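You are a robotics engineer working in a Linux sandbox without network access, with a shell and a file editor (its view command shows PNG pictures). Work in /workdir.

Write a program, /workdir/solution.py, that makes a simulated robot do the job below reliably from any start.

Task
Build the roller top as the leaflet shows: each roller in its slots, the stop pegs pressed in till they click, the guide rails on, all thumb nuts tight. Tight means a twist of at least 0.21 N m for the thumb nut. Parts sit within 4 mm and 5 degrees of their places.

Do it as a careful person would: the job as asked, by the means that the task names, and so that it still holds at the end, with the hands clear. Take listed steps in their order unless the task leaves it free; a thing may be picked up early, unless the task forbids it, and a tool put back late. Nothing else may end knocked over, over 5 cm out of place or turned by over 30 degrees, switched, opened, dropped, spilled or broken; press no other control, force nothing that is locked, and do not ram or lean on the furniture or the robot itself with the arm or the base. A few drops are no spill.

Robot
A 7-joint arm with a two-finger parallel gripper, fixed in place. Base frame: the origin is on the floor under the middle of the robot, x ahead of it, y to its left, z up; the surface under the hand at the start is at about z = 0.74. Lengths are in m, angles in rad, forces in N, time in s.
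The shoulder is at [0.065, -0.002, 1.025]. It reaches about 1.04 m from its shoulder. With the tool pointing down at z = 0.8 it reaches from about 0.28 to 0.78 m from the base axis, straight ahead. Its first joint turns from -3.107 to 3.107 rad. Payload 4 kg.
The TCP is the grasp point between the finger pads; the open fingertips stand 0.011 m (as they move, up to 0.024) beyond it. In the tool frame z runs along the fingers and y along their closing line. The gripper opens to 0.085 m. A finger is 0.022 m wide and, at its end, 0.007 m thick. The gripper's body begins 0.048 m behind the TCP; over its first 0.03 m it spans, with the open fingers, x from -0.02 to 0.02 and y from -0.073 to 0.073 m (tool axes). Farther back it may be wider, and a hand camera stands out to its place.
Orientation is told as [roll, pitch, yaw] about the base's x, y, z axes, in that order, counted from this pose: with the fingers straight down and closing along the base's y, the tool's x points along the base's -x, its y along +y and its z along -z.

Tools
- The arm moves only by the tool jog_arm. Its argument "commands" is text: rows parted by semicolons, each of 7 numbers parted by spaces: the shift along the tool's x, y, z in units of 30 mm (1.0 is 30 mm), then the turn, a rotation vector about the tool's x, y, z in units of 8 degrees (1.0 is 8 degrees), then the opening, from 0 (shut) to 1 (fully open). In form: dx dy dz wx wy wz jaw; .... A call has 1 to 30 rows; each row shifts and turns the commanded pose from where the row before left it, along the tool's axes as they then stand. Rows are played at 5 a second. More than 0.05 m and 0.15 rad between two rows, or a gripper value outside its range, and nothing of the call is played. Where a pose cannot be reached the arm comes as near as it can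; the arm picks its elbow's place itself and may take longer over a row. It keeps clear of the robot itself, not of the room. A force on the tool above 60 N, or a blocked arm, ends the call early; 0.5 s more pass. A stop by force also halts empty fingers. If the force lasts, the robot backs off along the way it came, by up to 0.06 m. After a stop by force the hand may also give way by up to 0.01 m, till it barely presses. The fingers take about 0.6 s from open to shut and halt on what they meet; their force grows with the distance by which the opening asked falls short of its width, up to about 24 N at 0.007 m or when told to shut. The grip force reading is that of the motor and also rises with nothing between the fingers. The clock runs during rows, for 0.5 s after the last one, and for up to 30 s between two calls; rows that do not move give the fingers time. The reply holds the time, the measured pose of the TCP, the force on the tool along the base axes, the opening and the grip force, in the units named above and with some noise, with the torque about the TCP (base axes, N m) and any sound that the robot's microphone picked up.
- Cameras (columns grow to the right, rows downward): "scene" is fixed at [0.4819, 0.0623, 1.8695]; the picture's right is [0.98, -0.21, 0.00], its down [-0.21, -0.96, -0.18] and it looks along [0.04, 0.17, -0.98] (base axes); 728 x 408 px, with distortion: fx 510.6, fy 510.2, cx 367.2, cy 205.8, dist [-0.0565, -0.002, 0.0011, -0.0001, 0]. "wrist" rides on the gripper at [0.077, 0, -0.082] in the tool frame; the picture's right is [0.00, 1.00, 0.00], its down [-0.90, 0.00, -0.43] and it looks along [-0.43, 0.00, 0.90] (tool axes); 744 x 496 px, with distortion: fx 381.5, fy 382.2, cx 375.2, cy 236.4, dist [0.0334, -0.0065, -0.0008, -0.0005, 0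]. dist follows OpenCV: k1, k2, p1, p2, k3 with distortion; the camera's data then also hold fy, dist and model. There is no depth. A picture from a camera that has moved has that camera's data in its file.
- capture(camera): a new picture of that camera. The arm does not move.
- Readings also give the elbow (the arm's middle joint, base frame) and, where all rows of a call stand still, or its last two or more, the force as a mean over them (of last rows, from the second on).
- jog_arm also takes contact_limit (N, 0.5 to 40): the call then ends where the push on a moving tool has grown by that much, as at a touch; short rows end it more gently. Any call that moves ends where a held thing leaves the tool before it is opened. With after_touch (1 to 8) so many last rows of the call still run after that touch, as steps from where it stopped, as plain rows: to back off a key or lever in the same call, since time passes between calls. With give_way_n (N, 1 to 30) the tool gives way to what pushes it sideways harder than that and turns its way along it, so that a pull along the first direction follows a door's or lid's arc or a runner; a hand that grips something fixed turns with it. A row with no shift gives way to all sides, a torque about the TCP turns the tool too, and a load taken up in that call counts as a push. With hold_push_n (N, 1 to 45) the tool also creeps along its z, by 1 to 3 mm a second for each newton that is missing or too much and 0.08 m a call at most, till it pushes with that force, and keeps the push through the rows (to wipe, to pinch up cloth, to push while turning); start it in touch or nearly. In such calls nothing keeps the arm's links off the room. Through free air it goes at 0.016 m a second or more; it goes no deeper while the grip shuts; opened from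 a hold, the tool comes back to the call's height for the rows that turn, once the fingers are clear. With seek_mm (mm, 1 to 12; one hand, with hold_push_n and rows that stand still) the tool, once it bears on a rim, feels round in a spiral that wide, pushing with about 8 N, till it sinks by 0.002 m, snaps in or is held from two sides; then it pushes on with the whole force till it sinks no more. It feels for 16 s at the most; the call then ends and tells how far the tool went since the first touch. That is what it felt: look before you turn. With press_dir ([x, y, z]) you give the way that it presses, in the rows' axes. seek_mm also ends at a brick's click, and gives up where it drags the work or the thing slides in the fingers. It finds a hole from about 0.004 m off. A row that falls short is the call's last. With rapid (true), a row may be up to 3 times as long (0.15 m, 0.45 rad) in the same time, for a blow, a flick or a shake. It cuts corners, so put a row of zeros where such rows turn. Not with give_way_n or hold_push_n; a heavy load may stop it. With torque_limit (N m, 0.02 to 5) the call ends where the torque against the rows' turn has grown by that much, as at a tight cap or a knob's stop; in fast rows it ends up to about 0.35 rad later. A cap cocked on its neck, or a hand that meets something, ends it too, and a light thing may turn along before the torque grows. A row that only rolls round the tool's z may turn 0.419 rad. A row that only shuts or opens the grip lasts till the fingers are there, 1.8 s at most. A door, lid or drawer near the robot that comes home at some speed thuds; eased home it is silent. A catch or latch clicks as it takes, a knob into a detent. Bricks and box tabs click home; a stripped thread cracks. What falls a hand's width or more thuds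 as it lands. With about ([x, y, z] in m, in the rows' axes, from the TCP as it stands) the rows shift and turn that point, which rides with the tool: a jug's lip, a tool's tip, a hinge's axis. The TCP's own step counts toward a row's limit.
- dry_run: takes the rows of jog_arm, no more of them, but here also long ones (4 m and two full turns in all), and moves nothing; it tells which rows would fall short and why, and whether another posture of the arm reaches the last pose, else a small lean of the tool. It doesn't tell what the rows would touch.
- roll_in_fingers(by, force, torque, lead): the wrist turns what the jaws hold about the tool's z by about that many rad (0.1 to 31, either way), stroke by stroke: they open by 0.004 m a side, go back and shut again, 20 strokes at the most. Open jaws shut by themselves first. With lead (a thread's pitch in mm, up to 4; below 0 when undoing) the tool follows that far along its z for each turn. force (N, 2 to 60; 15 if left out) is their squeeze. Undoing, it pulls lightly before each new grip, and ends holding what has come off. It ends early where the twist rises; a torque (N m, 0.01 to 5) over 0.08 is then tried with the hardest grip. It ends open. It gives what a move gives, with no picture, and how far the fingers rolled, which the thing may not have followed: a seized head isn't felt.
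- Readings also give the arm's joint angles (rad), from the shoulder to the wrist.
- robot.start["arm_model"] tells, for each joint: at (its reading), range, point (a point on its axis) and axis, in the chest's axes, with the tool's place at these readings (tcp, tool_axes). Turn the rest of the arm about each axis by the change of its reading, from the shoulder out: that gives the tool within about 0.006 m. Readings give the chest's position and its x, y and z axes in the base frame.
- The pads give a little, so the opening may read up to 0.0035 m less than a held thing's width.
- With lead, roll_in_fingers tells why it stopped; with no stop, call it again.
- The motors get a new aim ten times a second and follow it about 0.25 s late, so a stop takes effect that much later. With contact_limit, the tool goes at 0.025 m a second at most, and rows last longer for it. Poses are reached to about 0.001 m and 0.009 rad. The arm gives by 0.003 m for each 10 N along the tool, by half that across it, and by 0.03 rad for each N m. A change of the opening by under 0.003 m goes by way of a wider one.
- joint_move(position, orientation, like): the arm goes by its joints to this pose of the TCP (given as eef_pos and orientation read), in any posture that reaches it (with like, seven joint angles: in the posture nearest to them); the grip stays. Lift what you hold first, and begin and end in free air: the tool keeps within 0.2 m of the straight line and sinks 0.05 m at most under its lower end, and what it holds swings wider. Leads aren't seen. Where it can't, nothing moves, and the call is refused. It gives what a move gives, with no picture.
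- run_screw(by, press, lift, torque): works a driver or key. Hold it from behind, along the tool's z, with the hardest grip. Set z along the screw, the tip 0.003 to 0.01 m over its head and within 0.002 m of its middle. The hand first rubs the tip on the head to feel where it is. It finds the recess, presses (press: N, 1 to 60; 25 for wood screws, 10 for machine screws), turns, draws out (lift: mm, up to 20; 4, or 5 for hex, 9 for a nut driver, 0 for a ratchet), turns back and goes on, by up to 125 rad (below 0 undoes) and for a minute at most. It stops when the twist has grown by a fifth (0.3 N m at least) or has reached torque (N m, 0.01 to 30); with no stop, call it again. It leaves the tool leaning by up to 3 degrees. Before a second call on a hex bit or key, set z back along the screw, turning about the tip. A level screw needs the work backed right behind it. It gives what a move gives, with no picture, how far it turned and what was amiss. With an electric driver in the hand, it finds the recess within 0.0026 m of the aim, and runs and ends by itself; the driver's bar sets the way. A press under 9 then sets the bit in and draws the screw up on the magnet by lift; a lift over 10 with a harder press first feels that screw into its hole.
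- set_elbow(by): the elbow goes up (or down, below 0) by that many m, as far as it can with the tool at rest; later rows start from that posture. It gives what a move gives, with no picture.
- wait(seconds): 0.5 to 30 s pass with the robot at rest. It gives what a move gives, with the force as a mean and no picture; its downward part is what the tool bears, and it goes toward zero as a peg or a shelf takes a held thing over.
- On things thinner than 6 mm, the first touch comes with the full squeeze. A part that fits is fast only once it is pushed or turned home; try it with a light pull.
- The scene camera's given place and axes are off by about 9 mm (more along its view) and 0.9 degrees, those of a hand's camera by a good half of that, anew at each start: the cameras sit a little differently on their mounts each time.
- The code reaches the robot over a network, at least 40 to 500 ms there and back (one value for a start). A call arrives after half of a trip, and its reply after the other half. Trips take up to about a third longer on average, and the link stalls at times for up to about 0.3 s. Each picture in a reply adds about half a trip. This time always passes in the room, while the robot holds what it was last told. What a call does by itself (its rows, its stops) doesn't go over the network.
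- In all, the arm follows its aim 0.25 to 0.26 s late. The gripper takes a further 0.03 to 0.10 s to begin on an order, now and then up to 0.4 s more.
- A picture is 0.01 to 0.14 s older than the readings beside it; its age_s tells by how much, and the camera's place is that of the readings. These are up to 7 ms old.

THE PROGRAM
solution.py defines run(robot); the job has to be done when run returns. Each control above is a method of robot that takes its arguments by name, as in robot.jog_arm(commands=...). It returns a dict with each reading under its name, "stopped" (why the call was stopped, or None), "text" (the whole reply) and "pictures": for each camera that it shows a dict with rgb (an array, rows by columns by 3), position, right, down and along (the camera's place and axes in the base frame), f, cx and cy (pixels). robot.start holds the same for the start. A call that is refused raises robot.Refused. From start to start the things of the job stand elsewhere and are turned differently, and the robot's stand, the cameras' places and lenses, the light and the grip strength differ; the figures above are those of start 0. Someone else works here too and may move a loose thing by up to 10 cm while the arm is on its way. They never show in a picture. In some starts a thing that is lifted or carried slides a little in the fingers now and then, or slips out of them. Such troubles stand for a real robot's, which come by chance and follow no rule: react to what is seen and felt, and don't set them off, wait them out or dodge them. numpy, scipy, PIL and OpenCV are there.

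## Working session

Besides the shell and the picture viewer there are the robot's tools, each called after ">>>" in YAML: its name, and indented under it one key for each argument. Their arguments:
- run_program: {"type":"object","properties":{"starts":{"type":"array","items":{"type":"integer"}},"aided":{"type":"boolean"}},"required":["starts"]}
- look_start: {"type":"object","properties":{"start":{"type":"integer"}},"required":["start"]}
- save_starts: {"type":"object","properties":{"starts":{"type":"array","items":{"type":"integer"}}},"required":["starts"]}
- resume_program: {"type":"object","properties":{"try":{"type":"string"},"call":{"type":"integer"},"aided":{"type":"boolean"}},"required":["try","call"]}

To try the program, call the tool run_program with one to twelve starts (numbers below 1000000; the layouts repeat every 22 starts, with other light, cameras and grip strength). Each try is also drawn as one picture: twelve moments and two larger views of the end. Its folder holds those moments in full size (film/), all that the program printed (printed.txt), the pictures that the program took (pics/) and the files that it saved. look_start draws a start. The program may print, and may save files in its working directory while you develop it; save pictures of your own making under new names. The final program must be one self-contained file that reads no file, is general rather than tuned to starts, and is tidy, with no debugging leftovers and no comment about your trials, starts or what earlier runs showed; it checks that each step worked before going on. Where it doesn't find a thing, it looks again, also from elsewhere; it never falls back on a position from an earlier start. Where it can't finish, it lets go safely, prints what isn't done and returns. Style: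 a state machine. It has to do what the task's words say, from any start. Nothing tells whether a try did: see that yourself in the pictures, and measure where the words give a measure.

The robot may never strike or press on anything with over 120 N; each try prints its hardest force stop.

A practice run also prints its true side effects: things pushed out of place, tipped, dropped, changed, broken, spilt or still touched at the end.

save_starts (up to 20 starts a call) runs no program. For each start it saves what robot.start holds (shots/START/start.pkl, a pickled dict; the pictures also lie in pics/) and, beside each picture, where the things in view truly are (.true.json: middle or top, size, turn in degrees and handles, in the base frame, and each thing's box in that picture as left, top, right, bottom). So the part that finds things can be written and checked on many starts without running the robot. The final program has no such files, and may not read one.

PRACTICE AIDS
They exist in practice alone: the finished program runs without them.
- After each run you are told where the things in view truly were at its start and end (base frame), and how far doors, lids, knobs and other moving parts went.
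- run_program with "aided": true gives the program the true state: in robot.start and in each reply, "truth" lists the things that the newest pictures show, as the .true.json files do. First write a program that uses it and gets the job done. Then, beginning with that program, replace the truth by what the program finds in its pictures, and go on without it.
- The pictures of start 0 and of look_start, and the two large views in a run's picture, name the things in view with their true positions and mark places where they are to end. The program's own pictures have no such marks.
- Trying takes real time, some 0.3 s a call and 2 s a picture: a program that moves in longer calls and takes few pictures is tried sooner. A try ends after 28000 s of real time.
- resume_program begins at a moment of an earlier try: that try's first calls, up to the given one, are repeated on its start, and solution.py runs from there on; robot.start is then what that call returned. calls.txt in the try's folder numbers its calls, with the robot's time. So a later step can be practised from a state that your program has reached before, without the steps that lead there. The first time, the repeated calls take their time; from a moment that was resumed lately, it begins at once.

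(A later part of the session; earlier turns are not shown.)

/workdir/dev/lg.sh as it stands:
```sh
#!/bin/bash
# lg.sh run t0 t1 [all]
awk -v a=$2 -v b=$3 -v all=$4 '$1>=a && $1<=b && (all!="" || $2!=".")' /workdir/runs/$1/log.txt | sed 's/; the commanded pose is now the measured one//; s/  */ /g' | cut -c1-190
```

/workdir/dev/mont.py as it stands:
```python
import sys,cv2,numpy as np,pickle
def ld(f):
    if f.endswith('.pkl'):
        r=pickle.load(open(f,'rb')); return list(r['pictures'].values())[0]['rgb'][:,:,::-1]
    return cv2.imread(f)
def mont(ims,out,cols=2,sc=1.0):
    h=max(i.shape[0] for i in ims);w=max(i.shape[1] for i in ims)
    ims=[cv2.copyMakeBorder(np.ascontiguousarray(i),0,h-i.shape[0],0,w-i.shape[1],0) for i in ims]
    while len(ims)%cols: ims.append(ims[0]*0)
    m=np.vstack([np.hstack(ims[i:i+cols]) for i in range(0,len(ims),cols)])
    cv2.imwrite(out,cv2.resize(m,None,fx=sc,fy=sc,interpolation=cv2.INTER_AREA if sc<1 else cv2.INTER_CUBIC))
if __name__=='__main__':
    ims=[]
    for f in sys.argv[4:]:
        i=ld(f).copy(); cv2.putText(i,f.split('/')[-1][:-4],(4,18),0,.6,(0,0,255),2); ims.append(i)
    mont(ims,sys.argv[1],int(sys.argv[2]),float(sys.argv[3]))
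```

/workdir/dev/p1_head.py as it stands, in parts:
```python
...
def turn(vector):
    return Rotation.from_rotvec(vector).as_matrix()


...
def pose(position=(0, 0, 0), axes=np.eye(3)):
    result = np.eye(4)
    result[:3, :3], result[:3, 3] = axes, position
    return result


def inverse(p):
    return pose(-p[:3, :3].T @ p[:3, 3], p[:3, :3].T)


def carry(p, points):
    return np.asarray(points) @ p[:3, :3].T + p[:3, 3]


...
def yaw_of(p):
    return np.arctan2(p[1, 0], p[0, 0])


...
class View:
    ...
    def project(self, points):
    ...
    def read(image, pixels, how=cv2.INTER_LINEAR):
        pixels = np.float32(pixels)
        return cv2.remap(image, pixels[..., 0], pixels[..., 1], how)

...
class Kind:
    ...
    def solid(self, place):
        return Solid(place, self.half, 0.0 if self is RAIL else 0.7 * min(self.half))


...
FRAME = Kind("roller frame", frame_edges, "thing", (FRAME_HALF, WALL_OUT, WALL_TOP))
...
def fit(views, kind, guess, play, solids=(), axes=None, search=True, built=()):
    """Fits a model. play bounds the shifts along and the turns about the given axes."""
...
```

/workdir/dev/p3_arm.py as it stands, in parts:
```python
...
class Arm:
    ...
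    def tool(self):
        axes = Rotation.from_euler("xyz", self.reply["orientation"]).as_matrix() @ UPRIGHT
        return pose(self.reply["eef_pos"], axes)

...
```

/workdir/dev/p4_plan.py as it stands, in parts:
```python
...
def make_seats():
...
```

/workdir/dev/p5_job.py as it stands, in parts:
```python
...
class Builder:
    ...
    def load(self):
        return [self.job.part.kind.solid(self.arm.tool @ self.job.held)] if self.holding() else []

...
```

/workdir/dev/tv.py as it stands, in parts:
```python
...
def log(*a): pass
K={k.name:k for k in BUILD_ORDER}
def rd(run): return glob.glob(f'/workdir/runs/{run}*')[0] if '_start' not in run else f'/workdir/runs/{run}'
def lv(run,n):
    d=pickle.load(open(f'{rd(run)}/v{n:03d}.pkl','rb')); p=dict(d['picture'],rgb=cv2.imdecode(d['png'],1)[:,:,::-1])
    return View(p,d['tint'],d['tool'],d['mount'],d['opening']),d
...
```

```bash
cd /workdir && cat > dev/moved.py <<'E'
import sys,pickle,glob,numpy as np
for run in sorted(glob.glob(f'/workdir/runs/{sys.argv[1]}*')):
    seen=[]; out=[]
    for f in sorted(glob.glob(run+'/v*.pkl')):
        d=pickle.load(open(f,'rb')); fr=[t for t in d['truth'] or [] if 'frame' in t['name']]
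        if fr:
            c=np.r_[fr[0]['centre'][:2],fr[0]['yaw']/1000]
            if not seen or np.abs(c-seen[-1]).max()>0.0015: seen.append(c); out.append(f[-7:-4]+str((c*1e3).round()))
    print(run[-12:],' '.join(out))
E
python3 dev/moved.py 015; python3 - <<'E'
import pickle
d=pickle.load(open('/workdir/runs/015_start124/v066.pkl','rb'))
for t in d['truth']: print(t)
E
sed -n 1,12p runs/015_start122/log.txt | cut -c1-200; python3 -c "
import pickle,glob
for s in range(22):
    d=pickle.load(open(f'/workdir/shots/{s}/start.pkl','rb')); print(s,d['joint angles'],d['eef_pos'])
print(d['arm_model'])"
```

```text
015_start122 
015_start123 001[572. 401. -43.]
015_start124 001[482. 302. -42.]
015_start125 001[562. 385. -34.]
015_start126 001[611. 272. -52.] 065[609. 272. -51.]
015_start127 001[584. 302. -43.]
015_start128 001[591. 268. -45.]
015_start129 001[502. 400. 132.]
015_start130 001[548. 352. -50.]
015_start131 001[585. 336. -43.]
015_start132 001[637. 320. -38.]
015_start133 001[ 461. -448. -132.]
{'name': 'roller frame', 'centre': [0.482, 0.302, 0.77], 'size': [0.35, 0.161, 0.061], 'yaw': -42.0, 'tilt': 0, 'foot_top_z': [0.74, 0.801]}
{'name': 'plain roller', 'centre': [0.371, 0.403, 0.764], 'size': [0.028, 0.028, 0.154], 'yaw': -42.0, 'tilt': 90, 'foot_top_z': [0.747, 0.78]}
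{'name': 'plain roller', 'centre': [0.436, 0.344, 0.764], 'size': [0.028, 0.028, 0.154], 'yaw': -42.0, 'tilt': 90, 'foot_top_z': [0.747, 0.78]}
{'name': 'plain roller', 'centre': [0.502, 0.285, 0.764], 'size': [0.028, 0.028, 0.154], 'yaw': -42.0, 'tilt': 90, 'foot_top_z': [0.747, 0.78]}
{'name': 'brake roller', 'centre': [0.567, 0.225, 0.764], 'size': [0.028, 0.028, 0.154], 'yaw': -42.0, 'tilt': 90, 'foot_top_z': [0.747, 0.78]}
{'name': 'plain roller', 'centre': [0.403, 0.372, 0.764], 'size': [0.028, 0.028, 0.154], 'yaw': -42.0, 'tilt': 90, 'foot_top_z': [0.747, 0.78]}
{'name': 'plain roller', 'centre': [0.535, 0.255, 0.764], 'size': [0.028, 0.028, 0.154], 'yaw': -42.0, 'tilt': 90, 'foot_top_z': [0.747, 0.78]}
{'name': 'brake roller', 'centre': [0.469, 0.315, 0.764], 'size': [0.028, 0.028, 0.154], 'yaw': -42.0, 'tilt': 90, 'foot_top_z': [0.747, 0.78]}
{'name': 'guide rail', 'centre': [0.355, 0.085, 0.748], 'size': [0.34, 0.016, 0.016], 'yaw': -52.0, 'tilt': 0, 'foot_top_z': [0.74, 0.756]}
{'name': 'guide rail', 'centre': [0.531, 0.356, 0.782], 'size': [0.34, 0.016, 0.016], 'yaw': -42.0, 'tilt': 0, 'foot_top_z': [0.774, 0.79]}
{'name': 'thumb nut', 'centre': [0.052, 0.461, 0.748], 'size': [0.028, 0.028, 0.017], 'yaw': -119.0, 'tilt': 0, 'foot_top_z': [0.74, 0.757]}
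{'name': 'thumb nut', 'centre': [0.199, 0.724, 0.748], 'size': [0.028, 0.028, 0.017], 'yaw': 68.0, 'tilt': 0, 'foot_top_z': [0.74, 0.757]}
{'name': 'thumb nut', 'centre': [0.19, 0.319, 0.748], 'size': [0.028, 0.028, 0.017], 'yaw': -10.0, 'tilt': 0, 'foot_top_z': [0.74, 0.757]}
{'name': 'thumb nut', 'centre': [0.062, 0.548, 0.748], 'size': [0.028, 0.028, 0.017], 'yaw': 115.0, 'tilt': 0, 'foot_top_z': [0.74, 0.757]}
{'name': 'stop peg', 'centre': [0.618, 0.217, 0.777], 'size': [0.02, 0.02, 0.05], 'yaw': 5.0, 'tilt': 0, 'foot_top_z': [0.752, 0.802]}
{'name': 'stop peg', 'centre': [0.581, 0.175, 0.777], 'size': [0.02, 0.02, 0.05], 'yaw': -122.0, 'tilt': 0, 'foot_top_z': [0.752, 0.802]}
   0.0 == FIND_FRAME None
   0.0 elbow (0.243 -0.2087 1.34) (2.26 -0.73 1.52 1.69 0.731 1.51 2.34)
   0.0    -> (0.1708 -0.0558 1.43) (2.56 -0.305 2.36 1.68 0.225 1.25 2.90)
   9.7       .  [0.4453 0.3866 1.11] e [8.00 -13.30 -2.30 -6.30 5.80 69.80] F [0 -0.3 0.7] T [-0.02 0.01 0.02] o 0.085 0  
  10.7       .  [0.4454 0.3873 1.11] e [22.80 -39.60 -7.30 -18.00 18.00 206.70] F [0 -0.1 0.1] T [0.02 0 0.02] o 0.085 0  
  10.7 time_s: 10.7
eef_pos: [0.4454, 0.3873, 1.107]
orientation: [-0.005, 0.355, -2.07]
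ft_force: [0.0, -0.1, 0.1]
wrist_torque: [0.02, 0.0, 0.02]
opening: 0.085
grasp_force: 0.0
0 [1.267, 0.347, 0.0, 1.571, 0.0, 1.223, 1.873] [0.1892, 0.419, 1.0043]
1 [-0.668, 0.492, 0.314, 1.379, -0.152, 1.293, -2.152] [0.3852, -0.3779, 0.9981]
2 [0.188, 0.497, -0.517, 1.426, 0.248, 1.283, 2.419] [0.4778, 0.2357, 0.9985]
3 [1.155, 0.297, -0.007, 1.482, 0.002, 1.363, 1.979] [0.2304, 0.395, 1.0528]
4 [-0.079, 0.433, -0.754, 1.408, 0.295, 1.415, 2.466] [0.4699, 0.1789, 1.0523]
5 [1.11, 0.319, -0.01, 1.567, 0.003, 1.255, 2.021] [0.2473, 0.3877, 1.0175]
6 [-0.394, 0.644, -0.953, 1.431, 0.527, 1.335, 2.559] [0.5389, 0.0708, 0.9848]
7 [-0.421, 0.62, -0.942, 1.389, 0.499, 1.381, 2.618] [0.5408, 0.0544, 1.0044]
8 [0.0, 0.545, -0.674, 1.391, 0.34, 1.321, 2.457] [0.5074, 0.191, 1.0019]
9 [0.483, 0.478, -0.243, 1.332, 0.113, 1.344, 2.416] [0.4579, 0.2932, 1.0199]
10 [0.466, 0.506, -0.281, 1.407, 0.141, 1.248, 2.382] [0.4555, 0.2967, 0.9858]
11 [0.117, 0.473, 0.726, 1.372, -0.311, 1.412, -2.539] [0.5144, -0.1549, 1.0362]
12 [-0.007, 0.265, -0.63, 1.606, 0.161, 1.321, 2.496] [0.4063, 0.1816, 1.0458]
13 [1.389, 0.342, -0.07, 1.433, 0.024, 1.368, 1.682] [0.1181, 0.4444, 1.0486]
14 [-0.384, 0.635, -0.956, 1.408, 0.518, 1.361, 2.557] [0.5382, 0.0756, 0.9951]
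15 [-0.15, 0.278, -0.794, 1.499, 0.197, 1.449, 2.494] [0.4135, 0.1697, 1.084]
16 [0.365, 0.344, 0.906, 1.592, -0.276, 1.342, -2.566] [0.4598, -0.1162, 1.0365]
17 [-0.646, 0.424, -1.11, 1.567, 0.384, 1.391, 2.642] [0.4575, 0.0457, 1.0473]
18 [-0.468, 0.468, -1.087, 1.508, 0.415, 1.417, 2.503] [0.467, 0.0993, 1.0476]
19 [1.461, 0.316, 0.005, 1.559, -0.002, 1.267, 1.688] [0.108, 0.4279, 1.0213]
20 [1.401, 0.367, 0.017, 1.375, -0.007, 1.4, 1.759] [0.1421, 0.4534, 1.0544]
21 [0.094, 0.223, 0.387, 1.553, -0.086, 1.381, -2.843] [0.4524, -0.0812, 1.0652]
{'at': [0.09512, 0.2234, 0.38676, 1.55387, -0.08535, 1.38108, -2.84244], 'range': [[-3.05433, 3.05433], [-2.19911, 2.19911], [-3.05433, 3.05433], [0.03491, 2.53073], [-3.05433, 3.05433], [-2.04204, 2.04204], [-3.05433, 3.05433]], 'point': [[0.06, 0.0, -0.1284], [0.0605, -0.0053, 0.0], [0.1075, -0.0073, 0.2052], [0.1557, 0.0033, 0.4098], [0.3531, -0.051, 0.3699], [0.4525, -0.0814, 0.3499], [0.4526, -0.0812, 0.1825]], 'axis': [[0.0, 0.0, 1.0], [-0.0949, 0.9955, 0.0], [-0.2206, -0.021, -0.9751], [0.2782, 0.9569, -0.0836], [-0.9384, 0.2894, 0.1887], [0.2947, 0.9556, 0.0002], [0.0, -0.0002, 1.0]], 'slides': [False, False, False, False, False, False, False], 'tcp': [0.4526, -0.0812, 0.0404], 'tool_axes': [[-1.0, 0.0, 0.0], [0.0, 1.0, 0.0002], [0.0, 0.0002, -1.0]]}
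```

```bash
cd /workdir && ls runs/015_start133/v*.pkl | wc -l; dev/lg.sh 015_start133 0 400 | grep -v picture | cut -c1-150 | head -40; python3 dev/tv.py 3 0.6 015_start133:1,1c,2,3,3c,4
```

```text
78
 0.0 == FIND_FRAME None
 5.6 frame? ((0.1534 48) (0.257 64))
 5.6 frame? ((0.3693 161) (0.4101 178))
 5.6 frame? ((0.1574 62) (0.1358 52))
 5.6 frame? ((0.1441 49) (0.08182 27))
 12.5 frame? ((0.3708 142) (0.3561 141))
 12.5 frame? ((0.1641 43) (0.131 38))
 12.5 frame? ((0.2431 106) (0.1551 67))
 12.5 frame? ((0.05455 21) (0.0565 20))
 20.5 frame? ((0.1422 63) (0.1354 60))
 20.5 frame? ((0.07824 32) (0.07576 30))
 20.5 frame? ((0.2366 44) (0.1899 34))
 20.5 frame? ((0.09132 40) (0.09281 40))
 27.4 frame? ((0.1279 56) (0.1143 48))
 27.4 frame? ((0.1016 37) (0.158 58))
 27.4 frame? ((0.2312 43) (0.2344 45))
 27.4 frame? ((0.06863 21) (0.05788 18))
 39.5 frame? ((0.07449 33) (0.07432 33))
 39.5 frame? ((0.1662 55) (0.1514 53))
 39.5 frame? ((0.1351 50) (0.1231 48))
 39.5 frame? ((0.02985 8) (0.04889 11))
 46.8 frame? ((0.1135 47) (0.08663 35))
 46.8 frame? ((0.06395 22) (0.07267 25))
 46.8 frame? ((0.02857 12) (0.03807 15))
 46.8 frame? ((0.08052 31) (0.07792 30))
 62.0 frame? ((0.245 86) (0.2041 70))
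 62.0 frame? ((0.06076 24) (0.06068 25))
 62.0 frame? ((0.2541 47) (0.2487 49))
 62.0 TROUBLE the roller frame is not to be seen
 62.0 == RECOVER None
 66.5 == FIND_FRAME None
 73.2 frame? ((0.165 51) (0.18 54))
 73.2 frame? ((0.1353 59) (0.1261 55))
 73.2 frame? ((0.235 55) (0.1967 47))
 79.5 frame? ((0.3333 126) (0.3632 142))
 79.5 frame? ((0.1971 67) (0.2035 69))
 79.5 frame? ((0.1525 45) (0.169 49))
 79.5 frame? ((0.1379 32) (0.1098 28))
 87.2 frame? ((0.07635 31) (0.07305 29))
 87.2 frame? ((0.1538 66) (0.1627 68))
```

View /workdir/dev/v/a.png

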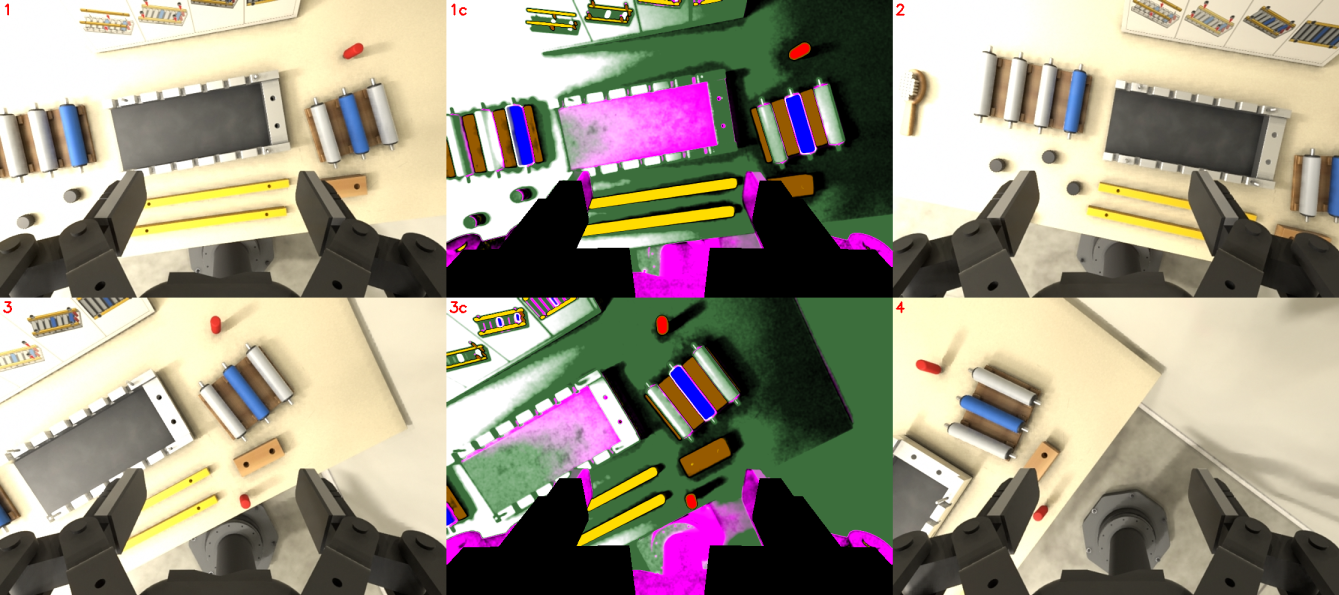

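```bash
cd /workdir && cat > dev/t9.py <<'E'
exec(open('/workdir/dev/tv.py').read().split("if __name__")[0])
def hue(rgb):
    rgb=rgb[rgb.max(1)<248]+1.
    if len(rgb)<5: return '   -   '
    m=np.median(rgb,0); return '%5.2f %5.2f %3d'%(np.median(np.log(rgb[:,2]/rgb[:,0])),np.median(np.log(rgb[:,1]/rgb[:,0])),m.mean())
done=set()
for run in sorted(glob.glob('/workdir/runs/*'))[::-1]:
    s=run.split('start')[1]
    if s in done or not glob.glob(run+'/v001.pkl'): continue
    try: v,d=lv(run.split('/')[-1],1)
    except Exception as e: continue
    f=[t for t in d['truth'] or [] if 'frame' in t['name']]
    if not f: continue
    done.add(s); F=pose((*f[0]['centre'][:2],.74),turn(Z*np.radians(f[0]['yaw'])))
    def at(p):
        px=v.project(p)[None]; ok=v.read(v.open,px)[0]>.9
        return v.read(v.rgb,px)[0][ok]
    g=np.array([(x,y,0) for x in np.arange(-.3,.3,.005) for y in np.arange(-.2,.13,.005)])
    ring=g[(np.abs(g[:,0])>.19)|(np.abs(g[:,1])>.1)]
    floor=g[(np.abs(g[:,0])<.11)&(np.abs(g[:,1])<.04)]+.007*Z
    pl=np.vstack([carry(pose(t['centre'],turn(Z*np.radians(t['yaw']+90))),np.arange(-.04,.04,.004)[:,None]*X+.01*Z) for t in d['truth'] if t['name']=='plain roller'])
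    tb=at(carry(F,ring)); t=d['tint']
    fing=v.rgb[400:490,300:450].reshape(-1,3); fing=v.rgb[470:495,330:420].reshape(-1,3)
    print('%4s'%s,'table',hue(tb),'clip %.2f'%(tb.max(1)>248).mean(),'| tint %5.2f %5.2f'%(np.log(t[2]/t[0]),np.log(t[1]/t[0])),'| floor',hue(at(carry(F,floor))),'| roller',hue(at(pl)),'| hand',hue(fing))
E
python3 dev/t9.py
```

```text
 133 table -0.33 -0.09 159 clip 0.58 | tint -0.18 -0.05 | floor -0.10 -0.03 102 | roller -0.43 -0.15 113 | hand -0.24 -0.07  54
 132 table -0.21 -0.06 171 clip 0.00 | tint -0.22 -0.06 | floor  0.01  0.00  68 | roller  0.01  0.00 160 | hand -0.12 -0.03  32
 131 table -0.34 -0.09 135 clip 0.00 | tint -0.30 -0.08 | floor -0.10 -0.02  55 | roller -0.08 -0.02 160 | hand -0.23 -0.06  28
 130 table -0.14 -0.02 128 clip 0.00 | tint -0.13 -0.01 | floor  0.09  0.05  57 | roller  0.08  0.04 115 | hand -0.02  0.02  27
 129 table -0.25 -0.07 183 clip 0.00 | tint -0.27 -0.08 | floor -0.06 -0.01  66 | roller -0.04 -0.01 172 | hand -0.19 -0.05  34
 128 table -0.22 -0.04 140 clip 0.00 | tint -0.22 -0.04 | floor  0.01  0.03  54 | roller  0.02  0.03 166 | hand -0.12 -0.00  24
 127 table  0.10  0.11 154 clip 0.00 | tint  0.10  0.12 | floor  0.34  0.19  75 | roller  0.34  0.19 160 | hand  0.30  0.20  29
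 126 table -0.28 -0.09 180 clip 0.06 | tint -0.28 -0.09 | floor -0.06 -0.03  78 | roller -0.05 -0.02 187 | hand -0.21 -0.07  35
 125 table -0.27 -0.08 174 clip 0.03 | tint -0.27 -0.08 | floor -0.05 -0.02  72 | roller -0.05 -0.01 159 | hand -0.17 -0.04  36
 124 table -0.49 -0.20 147 clip 0.00 | tint -0.49 -0.20 | floor -0.29 -0.16  60 | roller -0.24 -0.13 157 | hand -0.51 -0.20 166
 123 table -0.38 -0.13 130 clip 0.00 | tint -0.35 -0.13 | floor -0.16 -0.08  52 | roller -0.11 -0.06 175 | hand -0.29 -0.12  24
   7 table -0.24 -0.08 140 clip 0.00 | tint -0.24 -0.09 | floor -0.02 -0.02  61 | roller -0.01 -0.02 150 | hand -0.23 -0.08 126
  45 table -0.32 -0.09 183 clip 0.12 | tint -0.32 -0.08 | floor -0.12 -0.03  79 | roller -0.09 -0.02 201 | hand -0.22 -0.06  53
  22 table -0.24 -0.07 178 clip 0.00 | tint -0.25 -0.07 | floor -0.03 -0.01  75 | roller -0.01 -0.01 205 | hand -0.14 -0.04  33
   2 table -0.24 -0.09 152 clip 0.00 | tint -0.24 -0.09 | floor -0.03 -0.04  65 | roller -0.01 -0.02 125 | hand -0.15 -0.07  25
   1 table -0.39 -0.13 150 clip 0.00 | tint -0.37 -0.13 | floor -0.18 -0.08  60 | roller -0.18 -0.08 142 | hand -0.28 -0.12  44
   0 table -0.16 -0.01 149 clip 0.00 | tint -0.14 -0.01 | floor  0.08  0.06  61 | roller  0.08  0.05 135 | hand -0.04  0.03  27
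```

```bash
cd /workdir && cat > dev/t9.py <<'E'
exec(open('/workdir/dev/tv.py').read().split("if __name__")[0])
import re
def pics(run,state):
    out=[];cur=None
    for l in open(rd(run)+'/log.txt'):
        m=re.search(r'== (\w+)',l)
        if m: cur=m.group(1)
        m=re.search(r'picture (\d+)',l)
        if m and cur==state: out.append(int(m.group(1)))
    return out
if __name__=='__main__':
  v,d=lv('015_start133',1); print([np.percentile(v.picture['rgb'][...,c],[70,80,90,99,100]) for c in range(3)])
  v,d=lv('015_start126',7); print([np.percentile(v.picture['rgb'][...,c],[90,95,99,100]) for c in range(3)])
  seats=make_seats()
  for s in (124,126,127,129,131):
    run=f'015_start{s}'; F0=lv(run,pics(run,'PICK')[0])[1]['frame']; line_=[]
    for n in pics(run,'ALIGN'):
        v,d=lv(run,n); k=K[d['kind']]; load=[k.solid(v.tool@d['held'])]
        built=[(x.kind,x.local) for x,f in zip(seats,d['filled']) if f]
        bodies=[kk.solid(F0@l) for kk,l in built]
        a=fit([v],FRAME,F0,(.002,.002,0,0,0,.006),load+bodies,search=False)
        b=fit([v],FRAME,F0,(.002,.002,0,0,0,.006),load,search=False,built=built)
        e=lambda f:'%4.1f %4.1f %4.1f'%tuple(np.r_[(inverse(F0)@f.place)[:2,3],yaw_of(inverse(F0)@f.place)]*1e3)
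        print(s,n,k.name[:5],'own %.2f %3d'%(a.support,a.found),e(a),'| all %.2f %3d'%(b.support,b.found),e(b))
E
python3 dev/t9.py
```

```text
[array([254., 255., 255., 255., 255.]), array([249., 254., 255., 255., 255.]), array([203., 230., 254., 255., 255.])]
[array([254., 255., 255., 255.]), array([237., 244., 255., 255.]), array([206., 214., 229., 253.])]
124 12 brake own 0.60 136 -1.1 -2.6  0.3 | all 0.60 136 -1.1 -2.6  0.3
124 15 brake own 0.66 115 -1.7 -2.5  1.6 | all 0.48 124 -1.2 -1.3  5.8
124 20 plain own 0.45  71 -1.4 -2.1  0.0 | all 0.54 134 -1.4 -2.0 -1.7
124 23 plain own 0.38  47 -1.3 -2.0 -0.3 | all 0.56 136 -1.1 -1.8 -2.9
124 26 plain own 0.62 128 -1.6 -2.6  1.7 | all 0.40 154 -1.5 -1.9  4.3
124 29 plain own 0.68 159 -1.6 -2.5  2.9 | all 0.69 364 -1.4 -2.4  2.2
124 32 plain own 0.33  54 -1.2 -2.2 -1.1 | all 0.40 215 -1.3 -1.5 -0.2
124 34 plain own 0.23  36 -1.1 -2.0 -0.4 | all 0.39 208 -1.1 -1.6  0.3
124 35 plain own 0.23  37 -1.1 -1.9 -2.0 | all 0.39 210 -1.2 -1.7  0.5
124 37 plain own 0.26  43 -0.8 -1.1 -6.4 | all 0.40 221 -1.2 -1.4  1.2
124 38 plain own 0.38  63 -0.8 -2.3 -2.4 | all 0.41 222 -1.0 -1.6 -1.0
124 40 plain own 0.20  34 -0.6 -1.0 -7.5 | all 0.42 235 -1.5 -1.5  0.8
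124 41 plain own 0.35  62 -1.1 -2.3 -0.6 | all 0.43 236 -1.1 -1.7  1.4
124 43 plain own 0.45  63 -1.0 -1.8  0.4 | all 0.47 241 -1.0 -1.5  0.6
124 46 plain own 0.22  36 -0.0 -0.9 -11.1 | all 0.40 213 -1.3 -1.5  0.8
124 48 plain own 0.29  49 -1.1 -1.8 -0.6 | all 0.41 221 -1.2 -1.5  1.2
124 49 plain own 0.23  41 -0.7 -1.7 -5.1 | all 0.41 226 -1.2 -1.4 -0.4
124 51 plain own 0.28  48 -1.2 -1.5  0.2 | all 0.42 230 -1.2 -1.2  0.8
124 56 stop  own 0.69  96 -1.6 -2.5  1.2 | all 0.54 244 -1.0 -1.2  7.0
124 59 stop  own 0.78 124 -1.3 -2.0 -1.2 | all 0.60 299 -1.1 -1.9 -1.0
124 64 guide own 0.71  89 -1.5 -2.4  2.5 | all 0.53 200 -1.1 -2.1  1.0
126 11 brake own 0.64 156 -0.3 -1.4  0.0 | all 0.64 156 -0.3 -1.4  0.0
126 14 brake own 0.70 125 -0.7 -1.5 -0.3 | all 0.49 130  0.2 -0.6  0.5
126 19 plain own 0.70 100  0.0 -1.3  2.2 | all 0.67 140 -0.4 -1.3  0.6
126 22 plain own 0.71 157 -0.6 -1.6 -0.1 | all 0.49 194 -0.5 -1.5 -0.3
126 24 plain own 0.66 145 -0.7 -1.5  0.5 | all 0.41 161 -0.6 -1.5  0.4
126 27 plain own 0.43  58 -0.7 -0.7 -5.9 | all 0.62 164 -0.7 -0.6 -5.3
126 30 plain own 0.31  55 -1.0  0.2 -4.9 | all 0.32 149 -0.7 -0.9 -2.9
126 32 plain own 0.70 133 -0.3 -1.3  1.3 | all 0.51 248 -0.3 -1.3  1.4
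126 35 plain own 0.65 166 -1.0 -1.5  1.1 | all 0.49 317 -0.7 -1.4  0.8
126 37 plain own 0.65 173 -0.7 -1.5  1.2 | all 0.38 251 -0.4 -0.6 -3.0
126 42 stop  own 0.84 106 -0.2 -1.5  0.8 | all 0.63 137 -0.1 -1.4  0.6
126 45 stop  own 0.78 129 -0.2 -1.3 -0.3 | all 0.64 358 -0.1 -1.3 -1.3
126 50 guide own 0.58  72  0.0 -1.0  1.4 | all 0.60 250 -0.5 -0.4  2.4
126 53 guide own 0.77  71 -0.5 -1.2 -1.0 | all 0.60 264 -0.4 -1.4 -0.4
126 54 guide own 0.72  66 -0.3 -1.1 -1.0 | all 0.63 269 -0.2 -1.3  0.7
126 59 thumb own 0.47  14  0.4 -1.8  0.9 | all 0.66 166 -0.8 -0.5  1.4
126 62 thumb own 0.99  70 -1.1 -2.3  7.2 | all 0.48 300 -1.0 -2.8  6.6
126 64 thumb own 0.93  66 -0.7 -2.1  6.8 | all 0.51 309 -0.7 -2.6  6.5
126 67 thumb own 0.62  24 -1.1  0.9  2.5 | all 0.40 188 -1.8 -2.4  1.5
126 69 thumb own 0.58  25 -1.0  0.7  2.3 | all 0.31 151 -1.7 -2.1  0.8
126 72 thumb own 0.64  43 -1.4 -0.5  0.9 | all 0.55 263 -1.4 -2.8  1.4
127 11 brake own 0.76 142  0.4  0.3  1.1 | all 0.76 142  0.4  0.3  1.1
127 14 brake own 0.90 148 -0.5  0.1  1.6 | all 0.83 200 -0.7  0.1  1.4
127 19 plain own 0.88  97  0.0  0.4  0.2 | all 0.87 143 -0.4  0.3 -1.0
127 22 plain own 0.76 141 -0.1  0.4  1.2 | all 0.71 261 -0.5  0.4  1.1
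127 25 plain own 0.70  81  0.0  0.7  1.3 | all 0.69 165 -0.5  0.9  2.5
127 28 plain own 0.76 174 -0.2  0.5  1.7 | all 0.61 320 -0.1  0.6  1.8
127 31 plain own 0.71 106  0.1  0.5  1.3 | all 0.42 230  0.4  0.7  2.1
127 33 plain own 0.74 107  0.0  0.4  1.9 | all 0.47 242  0.3  0.5  2.6
127 38 stop  own 0.80 131 -0.2  0.4  2.0 | all 0.68 300 -0.1  0.5  1.1
127 41 stop  own 0.98 129 -0.0  0.4 -0.7 | all 0.68 312  0.1  0.4 -1.2
127 46 guide own 0.82  93  0.1  0.4  0.9 | all 0.54 194  0.7  0.6 -0.9
127 49 guide own 0.76  55  0.0  0.3  1.8 | all 0.58 226  0.4  0.5 -0.3
127 54 thumb own 0.41   9  0.8  0.7 -0.6 | all 0.63 141 -0.3  1.1  2.8
127 57 thumb own 0.94  30  0.3  0.0  1.2 | all 0.61 294  0.2  0.7 -2.8
127 60 thumb own 0.26   8 -0.3  0.6 -0.5 | all 0.59 141 -0.6  1.5  2.3
127 63 thumb own 0.92  69 -0.3  1.3 -0.9 | all 0.69 330 -0.3  0.7  0.4
129 13 brake own 0.77 191 -1.2  0.4 -1.7 | all 0.77 191 -1.2  0.4 -1.7
129 16 brake own 0.81 130 -1.8  0.7 -2.8 | all 0.78 191 -1.5  0.7 -2.5
129 21 plain own 0.73  93 -1.3  0.3 -1.8 | all 0.76 150 -0.6  0.3 -1.8
129 24 plain own 0.70 118 -1.4  0.3 -1.6 | all 0.77 254 -1.3  0.3 -1.2
129 27 plain own 0.79 158 -1.3  0.5 -2.0 | all 0.73 305 -1.5  0.5 -1.6
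129 30 plain own 0.77 174 -1.1  0.3 -2.3 | all 0.80 440 -1.1  0.4 -1.8
129 33 plain own 0.72 103 -1.3 -0.1 -3.6 | all 0.66 287 -1.1 -0.1 -3.9
129 38 stop  own 0.82 134 -1.8  0.5 -2.2 | all 0.79 376 -1.6  0.4 -1.9
129 41 stop  own 0.89 105 -1.8  0.7 -1.2 | all 0.90 318 -1.7  0.6 -1.2
129 46 guide own 0.87 104 -1.7  0.5 -3.4 | all 0.61 240 -1.2  0.5 -1.4
129 49 guide own 0.77  65 -1.5  0.3 -1.7 | all 0.54 224 -1.4 -0.0 -1.1
129 54 thumb own 0.84  71 -1.8 -0.6 -3.9 | all 0.74 392 -1.8  0.2 -3.7
129 57 thumb own 0.90  75 -1.6  0.4 -4.9 | all 0.60 321 -1.4  0.0 -5.6
129 59 thumb own 0.95  60 -1.5  0.3 -5.4 | all 0.56 271 -1.3 -0.3 -6.3
129 62 thumb own 0.90  72 -2.0 -0.4 -5.2 | all 0.73 424 -1.9  0.3 -2.0
129 65 thumb own 0.78  67  0.3  0.7 -6.2 | all 0.42 210 -1.2  0.2 -4.6
129 67 thumb own 0.49  33  0.2  0.5  1.3 | all 0.40 195 -1.0 -0.2  0.5
131 11 brake own 0.58 129  1.0 -0.5 -0.1 | all 0.58 129  1.0 -0.5 -0.1
131 12 brake own 0.68 151  0.6 -0.3 -0.9 | all 0.68 151  0.6 -0.3 -0.9
131 15 brake own 0.66 110  0.5 -0.3 -0.4 | all 0.72 187  0.7 -0.3 -0.7
131 20 plain own 0.74 130  0.8 -0.2 -1.3 | all 0.77 219  0.8 -0.2 -1.5
131 23 plain own 0.65  91  0.9 -0.6 -1.1 | all 0.58 152 -0.6 -0.7 -2.9
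131 26 plain own 0.55  71  0.8 -0.4 -0.9 | all 0.59 151 -0.2 -0.5 -2.0
131 29 plain own 0.58  95  0.8 -0.5 -0.4 | all 0.40 189  0.6 -0.4 -0.7
131 31 plain own 0.55  93  0.8 -0.8 -0.5 | all 0.42 192  0.7 -0.7 -0.9
131 34 plain own 0.49 113 -0.1 -0.6 -0.2 | all 0.44 282  0.6 -0.6 -0.8
131 36 plain own 0.46 107  0.2 -0.8 -0.2 | all 0.47 290  0.9 -0.7 -0.8
131 37 plain own 0.48 112  0.1 -0.4 -0.5 | all 0.45 290  0.7 -0.5 -0.6
131 39 plain own 0.51 118 -0.1 -0.9 -0.7 | all 0.46 298  0.7 -0.9 -0.9
131 44 stop  own 0.78 150  0.7 -0.4 -1.8 | all 0.58 289  0.7 -0.4 -2.9
131 47 stop  own 0.96 155  0.7 -0.3 -0.6 | all 0.63 331  1.0 -0.2 -2.8
131 52 guide own 0.82 100  1.1 -0.3  0.0 | all 0.64 254  0.4 -0.2  0.6
131 55 guide own 0.75  62  0.7 -0.3 -1.9 | all 0.53 219  1.3 -0.5 -0.5
131 60 thumb own 0.38   6 -0.1 -0.6 -0.4 | all 0.63 157  0.4 -1.0  0.5
131 63 thumb own 0.78  82  0.7  0.5 -1.6 | all 0.45 266  1.0  0.1 -3.1
131 65 thumb own 0.76  65  0.9  0.5 -1.2 | all 0.40 227  1.0 -0.2 -3.8
131 68 thumb own 0.81  17  0.6 -1.1  0.0 | all 0.64 159 -0.1  0.1 -0.4
131 69 thumb own 0.70  14  0.4 -1.6  1.3 | all 0.61 158  0.1 -0.3  1.2
131 70 thumb own 0.42   5  0.3 -0.0 -0.2 | all 0.58 149  0.0 -0.4  3.9
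131 73 thumb own 0.60  41  0.3  0.1  3.8 | all 0.58 320  0.1 -0.9  3.7
131 74 thumb own 0.68  46  0.4 -0.3  3.1 | all 0.57 326  0.1 -0.8  4.5
```

```bash
cd /workdir && cat > dev/moved.py <<'E'
import sys,pickle,glob,numpy as np
REST={'thumb nut':(.748,4),'stop peg':(.765,2),'guide rail':(.748,2),'plain roller':(.76,5),'brake roller':(.76,2)}
for run in sorted(glob.glob(f'/workdir/runs/{sys.argv[1]}*')):
    seen={}
    for f in sorted(glob.glob(run+'/v*.pkl')):
        d=pickle.load(open(f,'rb'))
        for t in d['truth'] or []:
            c=np.array(t['centre'])
            if t['name'] in REST and c[2]>REST[t['name']][0]+.0015: continue
            L=seen.setdefault(t['name'],[])
            if all(np.linalg.norm(c-q)>.004 for q,_ in L): L.append((c,f[-7:-4]))
    print(run[-12:],[(k,[(n,(c*1e3).round().astype(int).tolist()) for c,n in L]) for k,L in seen.items() if len(L)>REST.get(k,(0,1))[1]])
E
python3 dev/moved.py 01[345]; python3 - <<'E'
import json,glob
d=json.load(open(glob.glob('/workdir/shots/0/**/*scene*.true.json',recursive=True)[0]))
print({t['name'] for t in (d if isinstance(d,list) else d['things'])})
E
```

```text
s/013_start0 [('thumb nut', [('001', [234, 454, 748]), ('001', [266, 598, 748]), ('001', [274, 401, 748]), ('001', [172, 414, 748]), ('020', [660, 474, 748])])]
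/013_start45 []
s/013_start7 []
s/014_start0 []
s/014_start1 [('roller rest', [('002', [210, -646, 745]), ('003', [708, -213, 745])])]
s/014_start2 []
/014_start22 []
/014_start45 []
s/014_start7 []
015_start122 []
015_start123 []
015_start124 []
015_start125 []
015_start126 []
015_start127 []
015_start128 []
015_start129 []
015_start130 [('roller rest', [('002', [739, 137, 745]), ('003', [338, 615, 745])])]
015_start131 []
015_start132 []
015_start133 []
{'brake roller', 'roller frame', 'thumb nut', 'plain roller', 'guide rail', 'stop peg'}
```

```bash
cd /workdir && grep -n "job guide" runs/015_start123/log.txt | cut -c1-200; N=$(grep -n "fingers met" runs/015_start123/log.txt | head -1 | cut -d: -f1); sed -n $((N-12)),$((N))p runs/015_start123/log.txt | sed 's/  */ /g' | cut -c1-190;  grep -h " seat " runs/015*/log.txt | sed 's/[][]/ /g; s/slot [0-9]/slot/; s/the [a-z]* \(hole\|wall\)/\1/; s/the [a-z]* [a-z]* stud/stud/' | python3 -c "
import sys,numpy as np
np.set_printoptions(precision=2,suppress=True,linewidth=200)
D={}
for l in sys.stdin:
    w=l.split(); D.setdefault(w[2],[]).append([float(x) for x in w[3:]])
for k,a in D.items():
    a=np.array(a); print(k,len(a)); print(np.percentile(np.c_[a[:,:3],np.hypot(a[:,3],a[:,4]),a[:,5],np.abs(a[:,8])],[0,3,10,50,90,97,100],axis=0).T)
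"
```

```text
313: 302.1 job guide rail the right wall 0.9347 [0.683 0.4731 0.7679 1.67 -0 -0] 0.034 [0.7354 0.5724 0.8027 1.65 -0 -0]
343: 336.3 job guide rail the left wall 8.27 [0.5821 0.5394 0.77 -1.33 0.3 -0] 0.034 [0.6487 0.7255 0.8049 -1.40 0.3 -0]
373: 368.1 job guide rail the left wall 7.14 [0.6363 0.5329 0.7717 -1.38 0.3 -0] 0.034 [0.69 0.7218 0.8049 -1.45 0.3 0]
454: 462.0 job guide rail the left wall 7.63 [0.637 0.5329 0.7711 -1.38 0.3 -0] 0.034 [0.6905 0.7217 0.8049 -1.45 0.3 -0]
 336.3 . [0.4815 0.3854 0.8332] e [-0.3 -0.9 -3.30 -7.00 -3.00 1.80] F [0.7 0.2 -0.3] T [-0.01 0.04 0.01] o 0.0299 0 
 336.3 == CHOOSE None
 336.3 job guide rail the left wall 8.27 [0.5821 0.5394 0.77 -1.33 0.3 -0] 0.034 [0.6487 0.7255 0.8049 -1.40 0.3 -0]
 336.3 == PICK (guide rail the left wall)
 343.9 . [0.4933 0.3131 0.8459] e [0 0.5 -0.5 -3.40 -3.70 3.90] F [0.4 -0.4 -0.1] T [0.02 -0.03 0] o 0.0339 0.1 
 343.9 picture 45
 343.9 part 1.00 118 [0.2716 -0.5209 0.1293 -0 -0 1.69] (true-est [-0.1 0.4 0.8] -43.00 0)
 346.0 . [0.5031 0.3026 0.799] e [-0.9 0.1 -1.70 3.50 -0.5 1.10] F [-0 -0.1 -0.5] T [0.01 -0.01 0] o 0.0339 0.1 
 346.0 picture 46
 346.0 part 1.00 82 [-0.092 -0.099 -0.2973 0 -0 -1.38] (true-est [0 0.5 1.10] -43.00 0)
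 347.6 . [0.5042 0.3028 0.8006] e [0.4 0.4 0.2 3.50 -0.5 2.50] F [-0.4 1.00 -0.1] T [0.01 0.01 -0.05] o 0.0339 0 
 349.9 . {'contact_limit': 6} [0.5107 0.297 0.7741] e [-0.1 1.00 4.30 4.00 -1.70 2.50] F [-0.1 -0.6 0.3] T [0.03 -0.03 0.04] o 0.0339 0 stopped in row 7: the force on the tool changed by as 
 349.9 TROUBLE the fingers met something on their way to the guide rail
slot 267
[[  0.58   0.65   0.7    0.84   0.93   0.97   0.99]
 [ 73.    87.    99.   144.   170.4  177.   183.  ]
 [  0.56   0.62   0.69   0.93   1.     1.     1.  ]
 [  0.06   0.24   0.38   0.92   1.65   2.09   2.69]
 [ -2.73  -1.74  -1.47  -0.39   0.78   1.24   2.87]
 [  0.     0.13   0.38   1.62   3.68   5.32   8.69]]
hole 50
[[ 0.62  0.71  0.86  1.    1.    1.    1.  ]
 [37.   41.   41.9  60.   66.1  74.77 80.  ]
 [ 0.41  0.46  0.56  1.    1.    1.    1.  ]
 [ 0.07  0.1   0.17  0.4   0.73  0.85  1.08]
 [-1.72 -1.61 -1.3  -0.05  0.23  0.33  0.34]
 [ 0.    0.    0.    0.    0.    0.    0.  ]]
wall 30
[[  0.22   0.34   0.75   0.88   0.92   0.94   0.94]
 [ 37.    64.84 139.4  183.5  227.2  237.82 250.  ]
 [  0.39   0.43   0.46   0.57   0.73   0.76   0.77]
 [  0.03   0.07   0.12   0.48   1.14   2.4    4.98]
 [ -1.73  -1.63  -1.26  -0.54  -0.08   0.23   1.01]
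 [  0.25   0.28   0.4    1.59   4.93   8.49  13.11]]
stud 28
[[  0.73   0.76   0.77   0.86   0.91   0.92   0.93]
 [ 51.    52.62  54.7   63.    84.8   93.71 101.  ]
 [  0.52   0.57   0.6    1.     1.     1.     1.  ]
 [  0.2    0.2    0.35   0.66   0.92   1.15   1.44]
 [ -2.72  -2.66  -1.89  -0.41  -0.1    0.     0.13]
 [  0.     0.     0.     0.     0.     0.     0.  ]]
```

```bash
cd /workdir && python3 dev/tv.py 3 0.6 015_start123:7,45,46 && python3 - <<'E'
import pickle,numpy as np
d=pickle.load(open('/workdir/runs/015_start123/v045.pkl','rb'))
for t in d['truth']:
    if 'rail' in t['name'] or 'frame' in t['name']: print(t)
E
```

```text
{'name': 'roller frame', 'centre': [0.572, 0.401, 0.77], 'size': [0.35, 0.161, 0.061], 'yaw': -43.0, 'tilt': 0, 'foot_top_z': [0.74, 0.801]}
{'name': 'guide rail', 'centre': [0.523, 0.348, 0.782], 'size': [0.34, 0.016, 0.016], 'yaw': 136.0, 'tilt': 0, 'foot_top_z': [0.774, 0.79]}
{'name': 'guide rail', 'centre': [0.494, 0.312, 0.748], 'size': [0.34, 0.016, 0.016], 'yaw': -43.0, 'tilt': 0, 'foot_top_z': [0.74, 0.756]}
```

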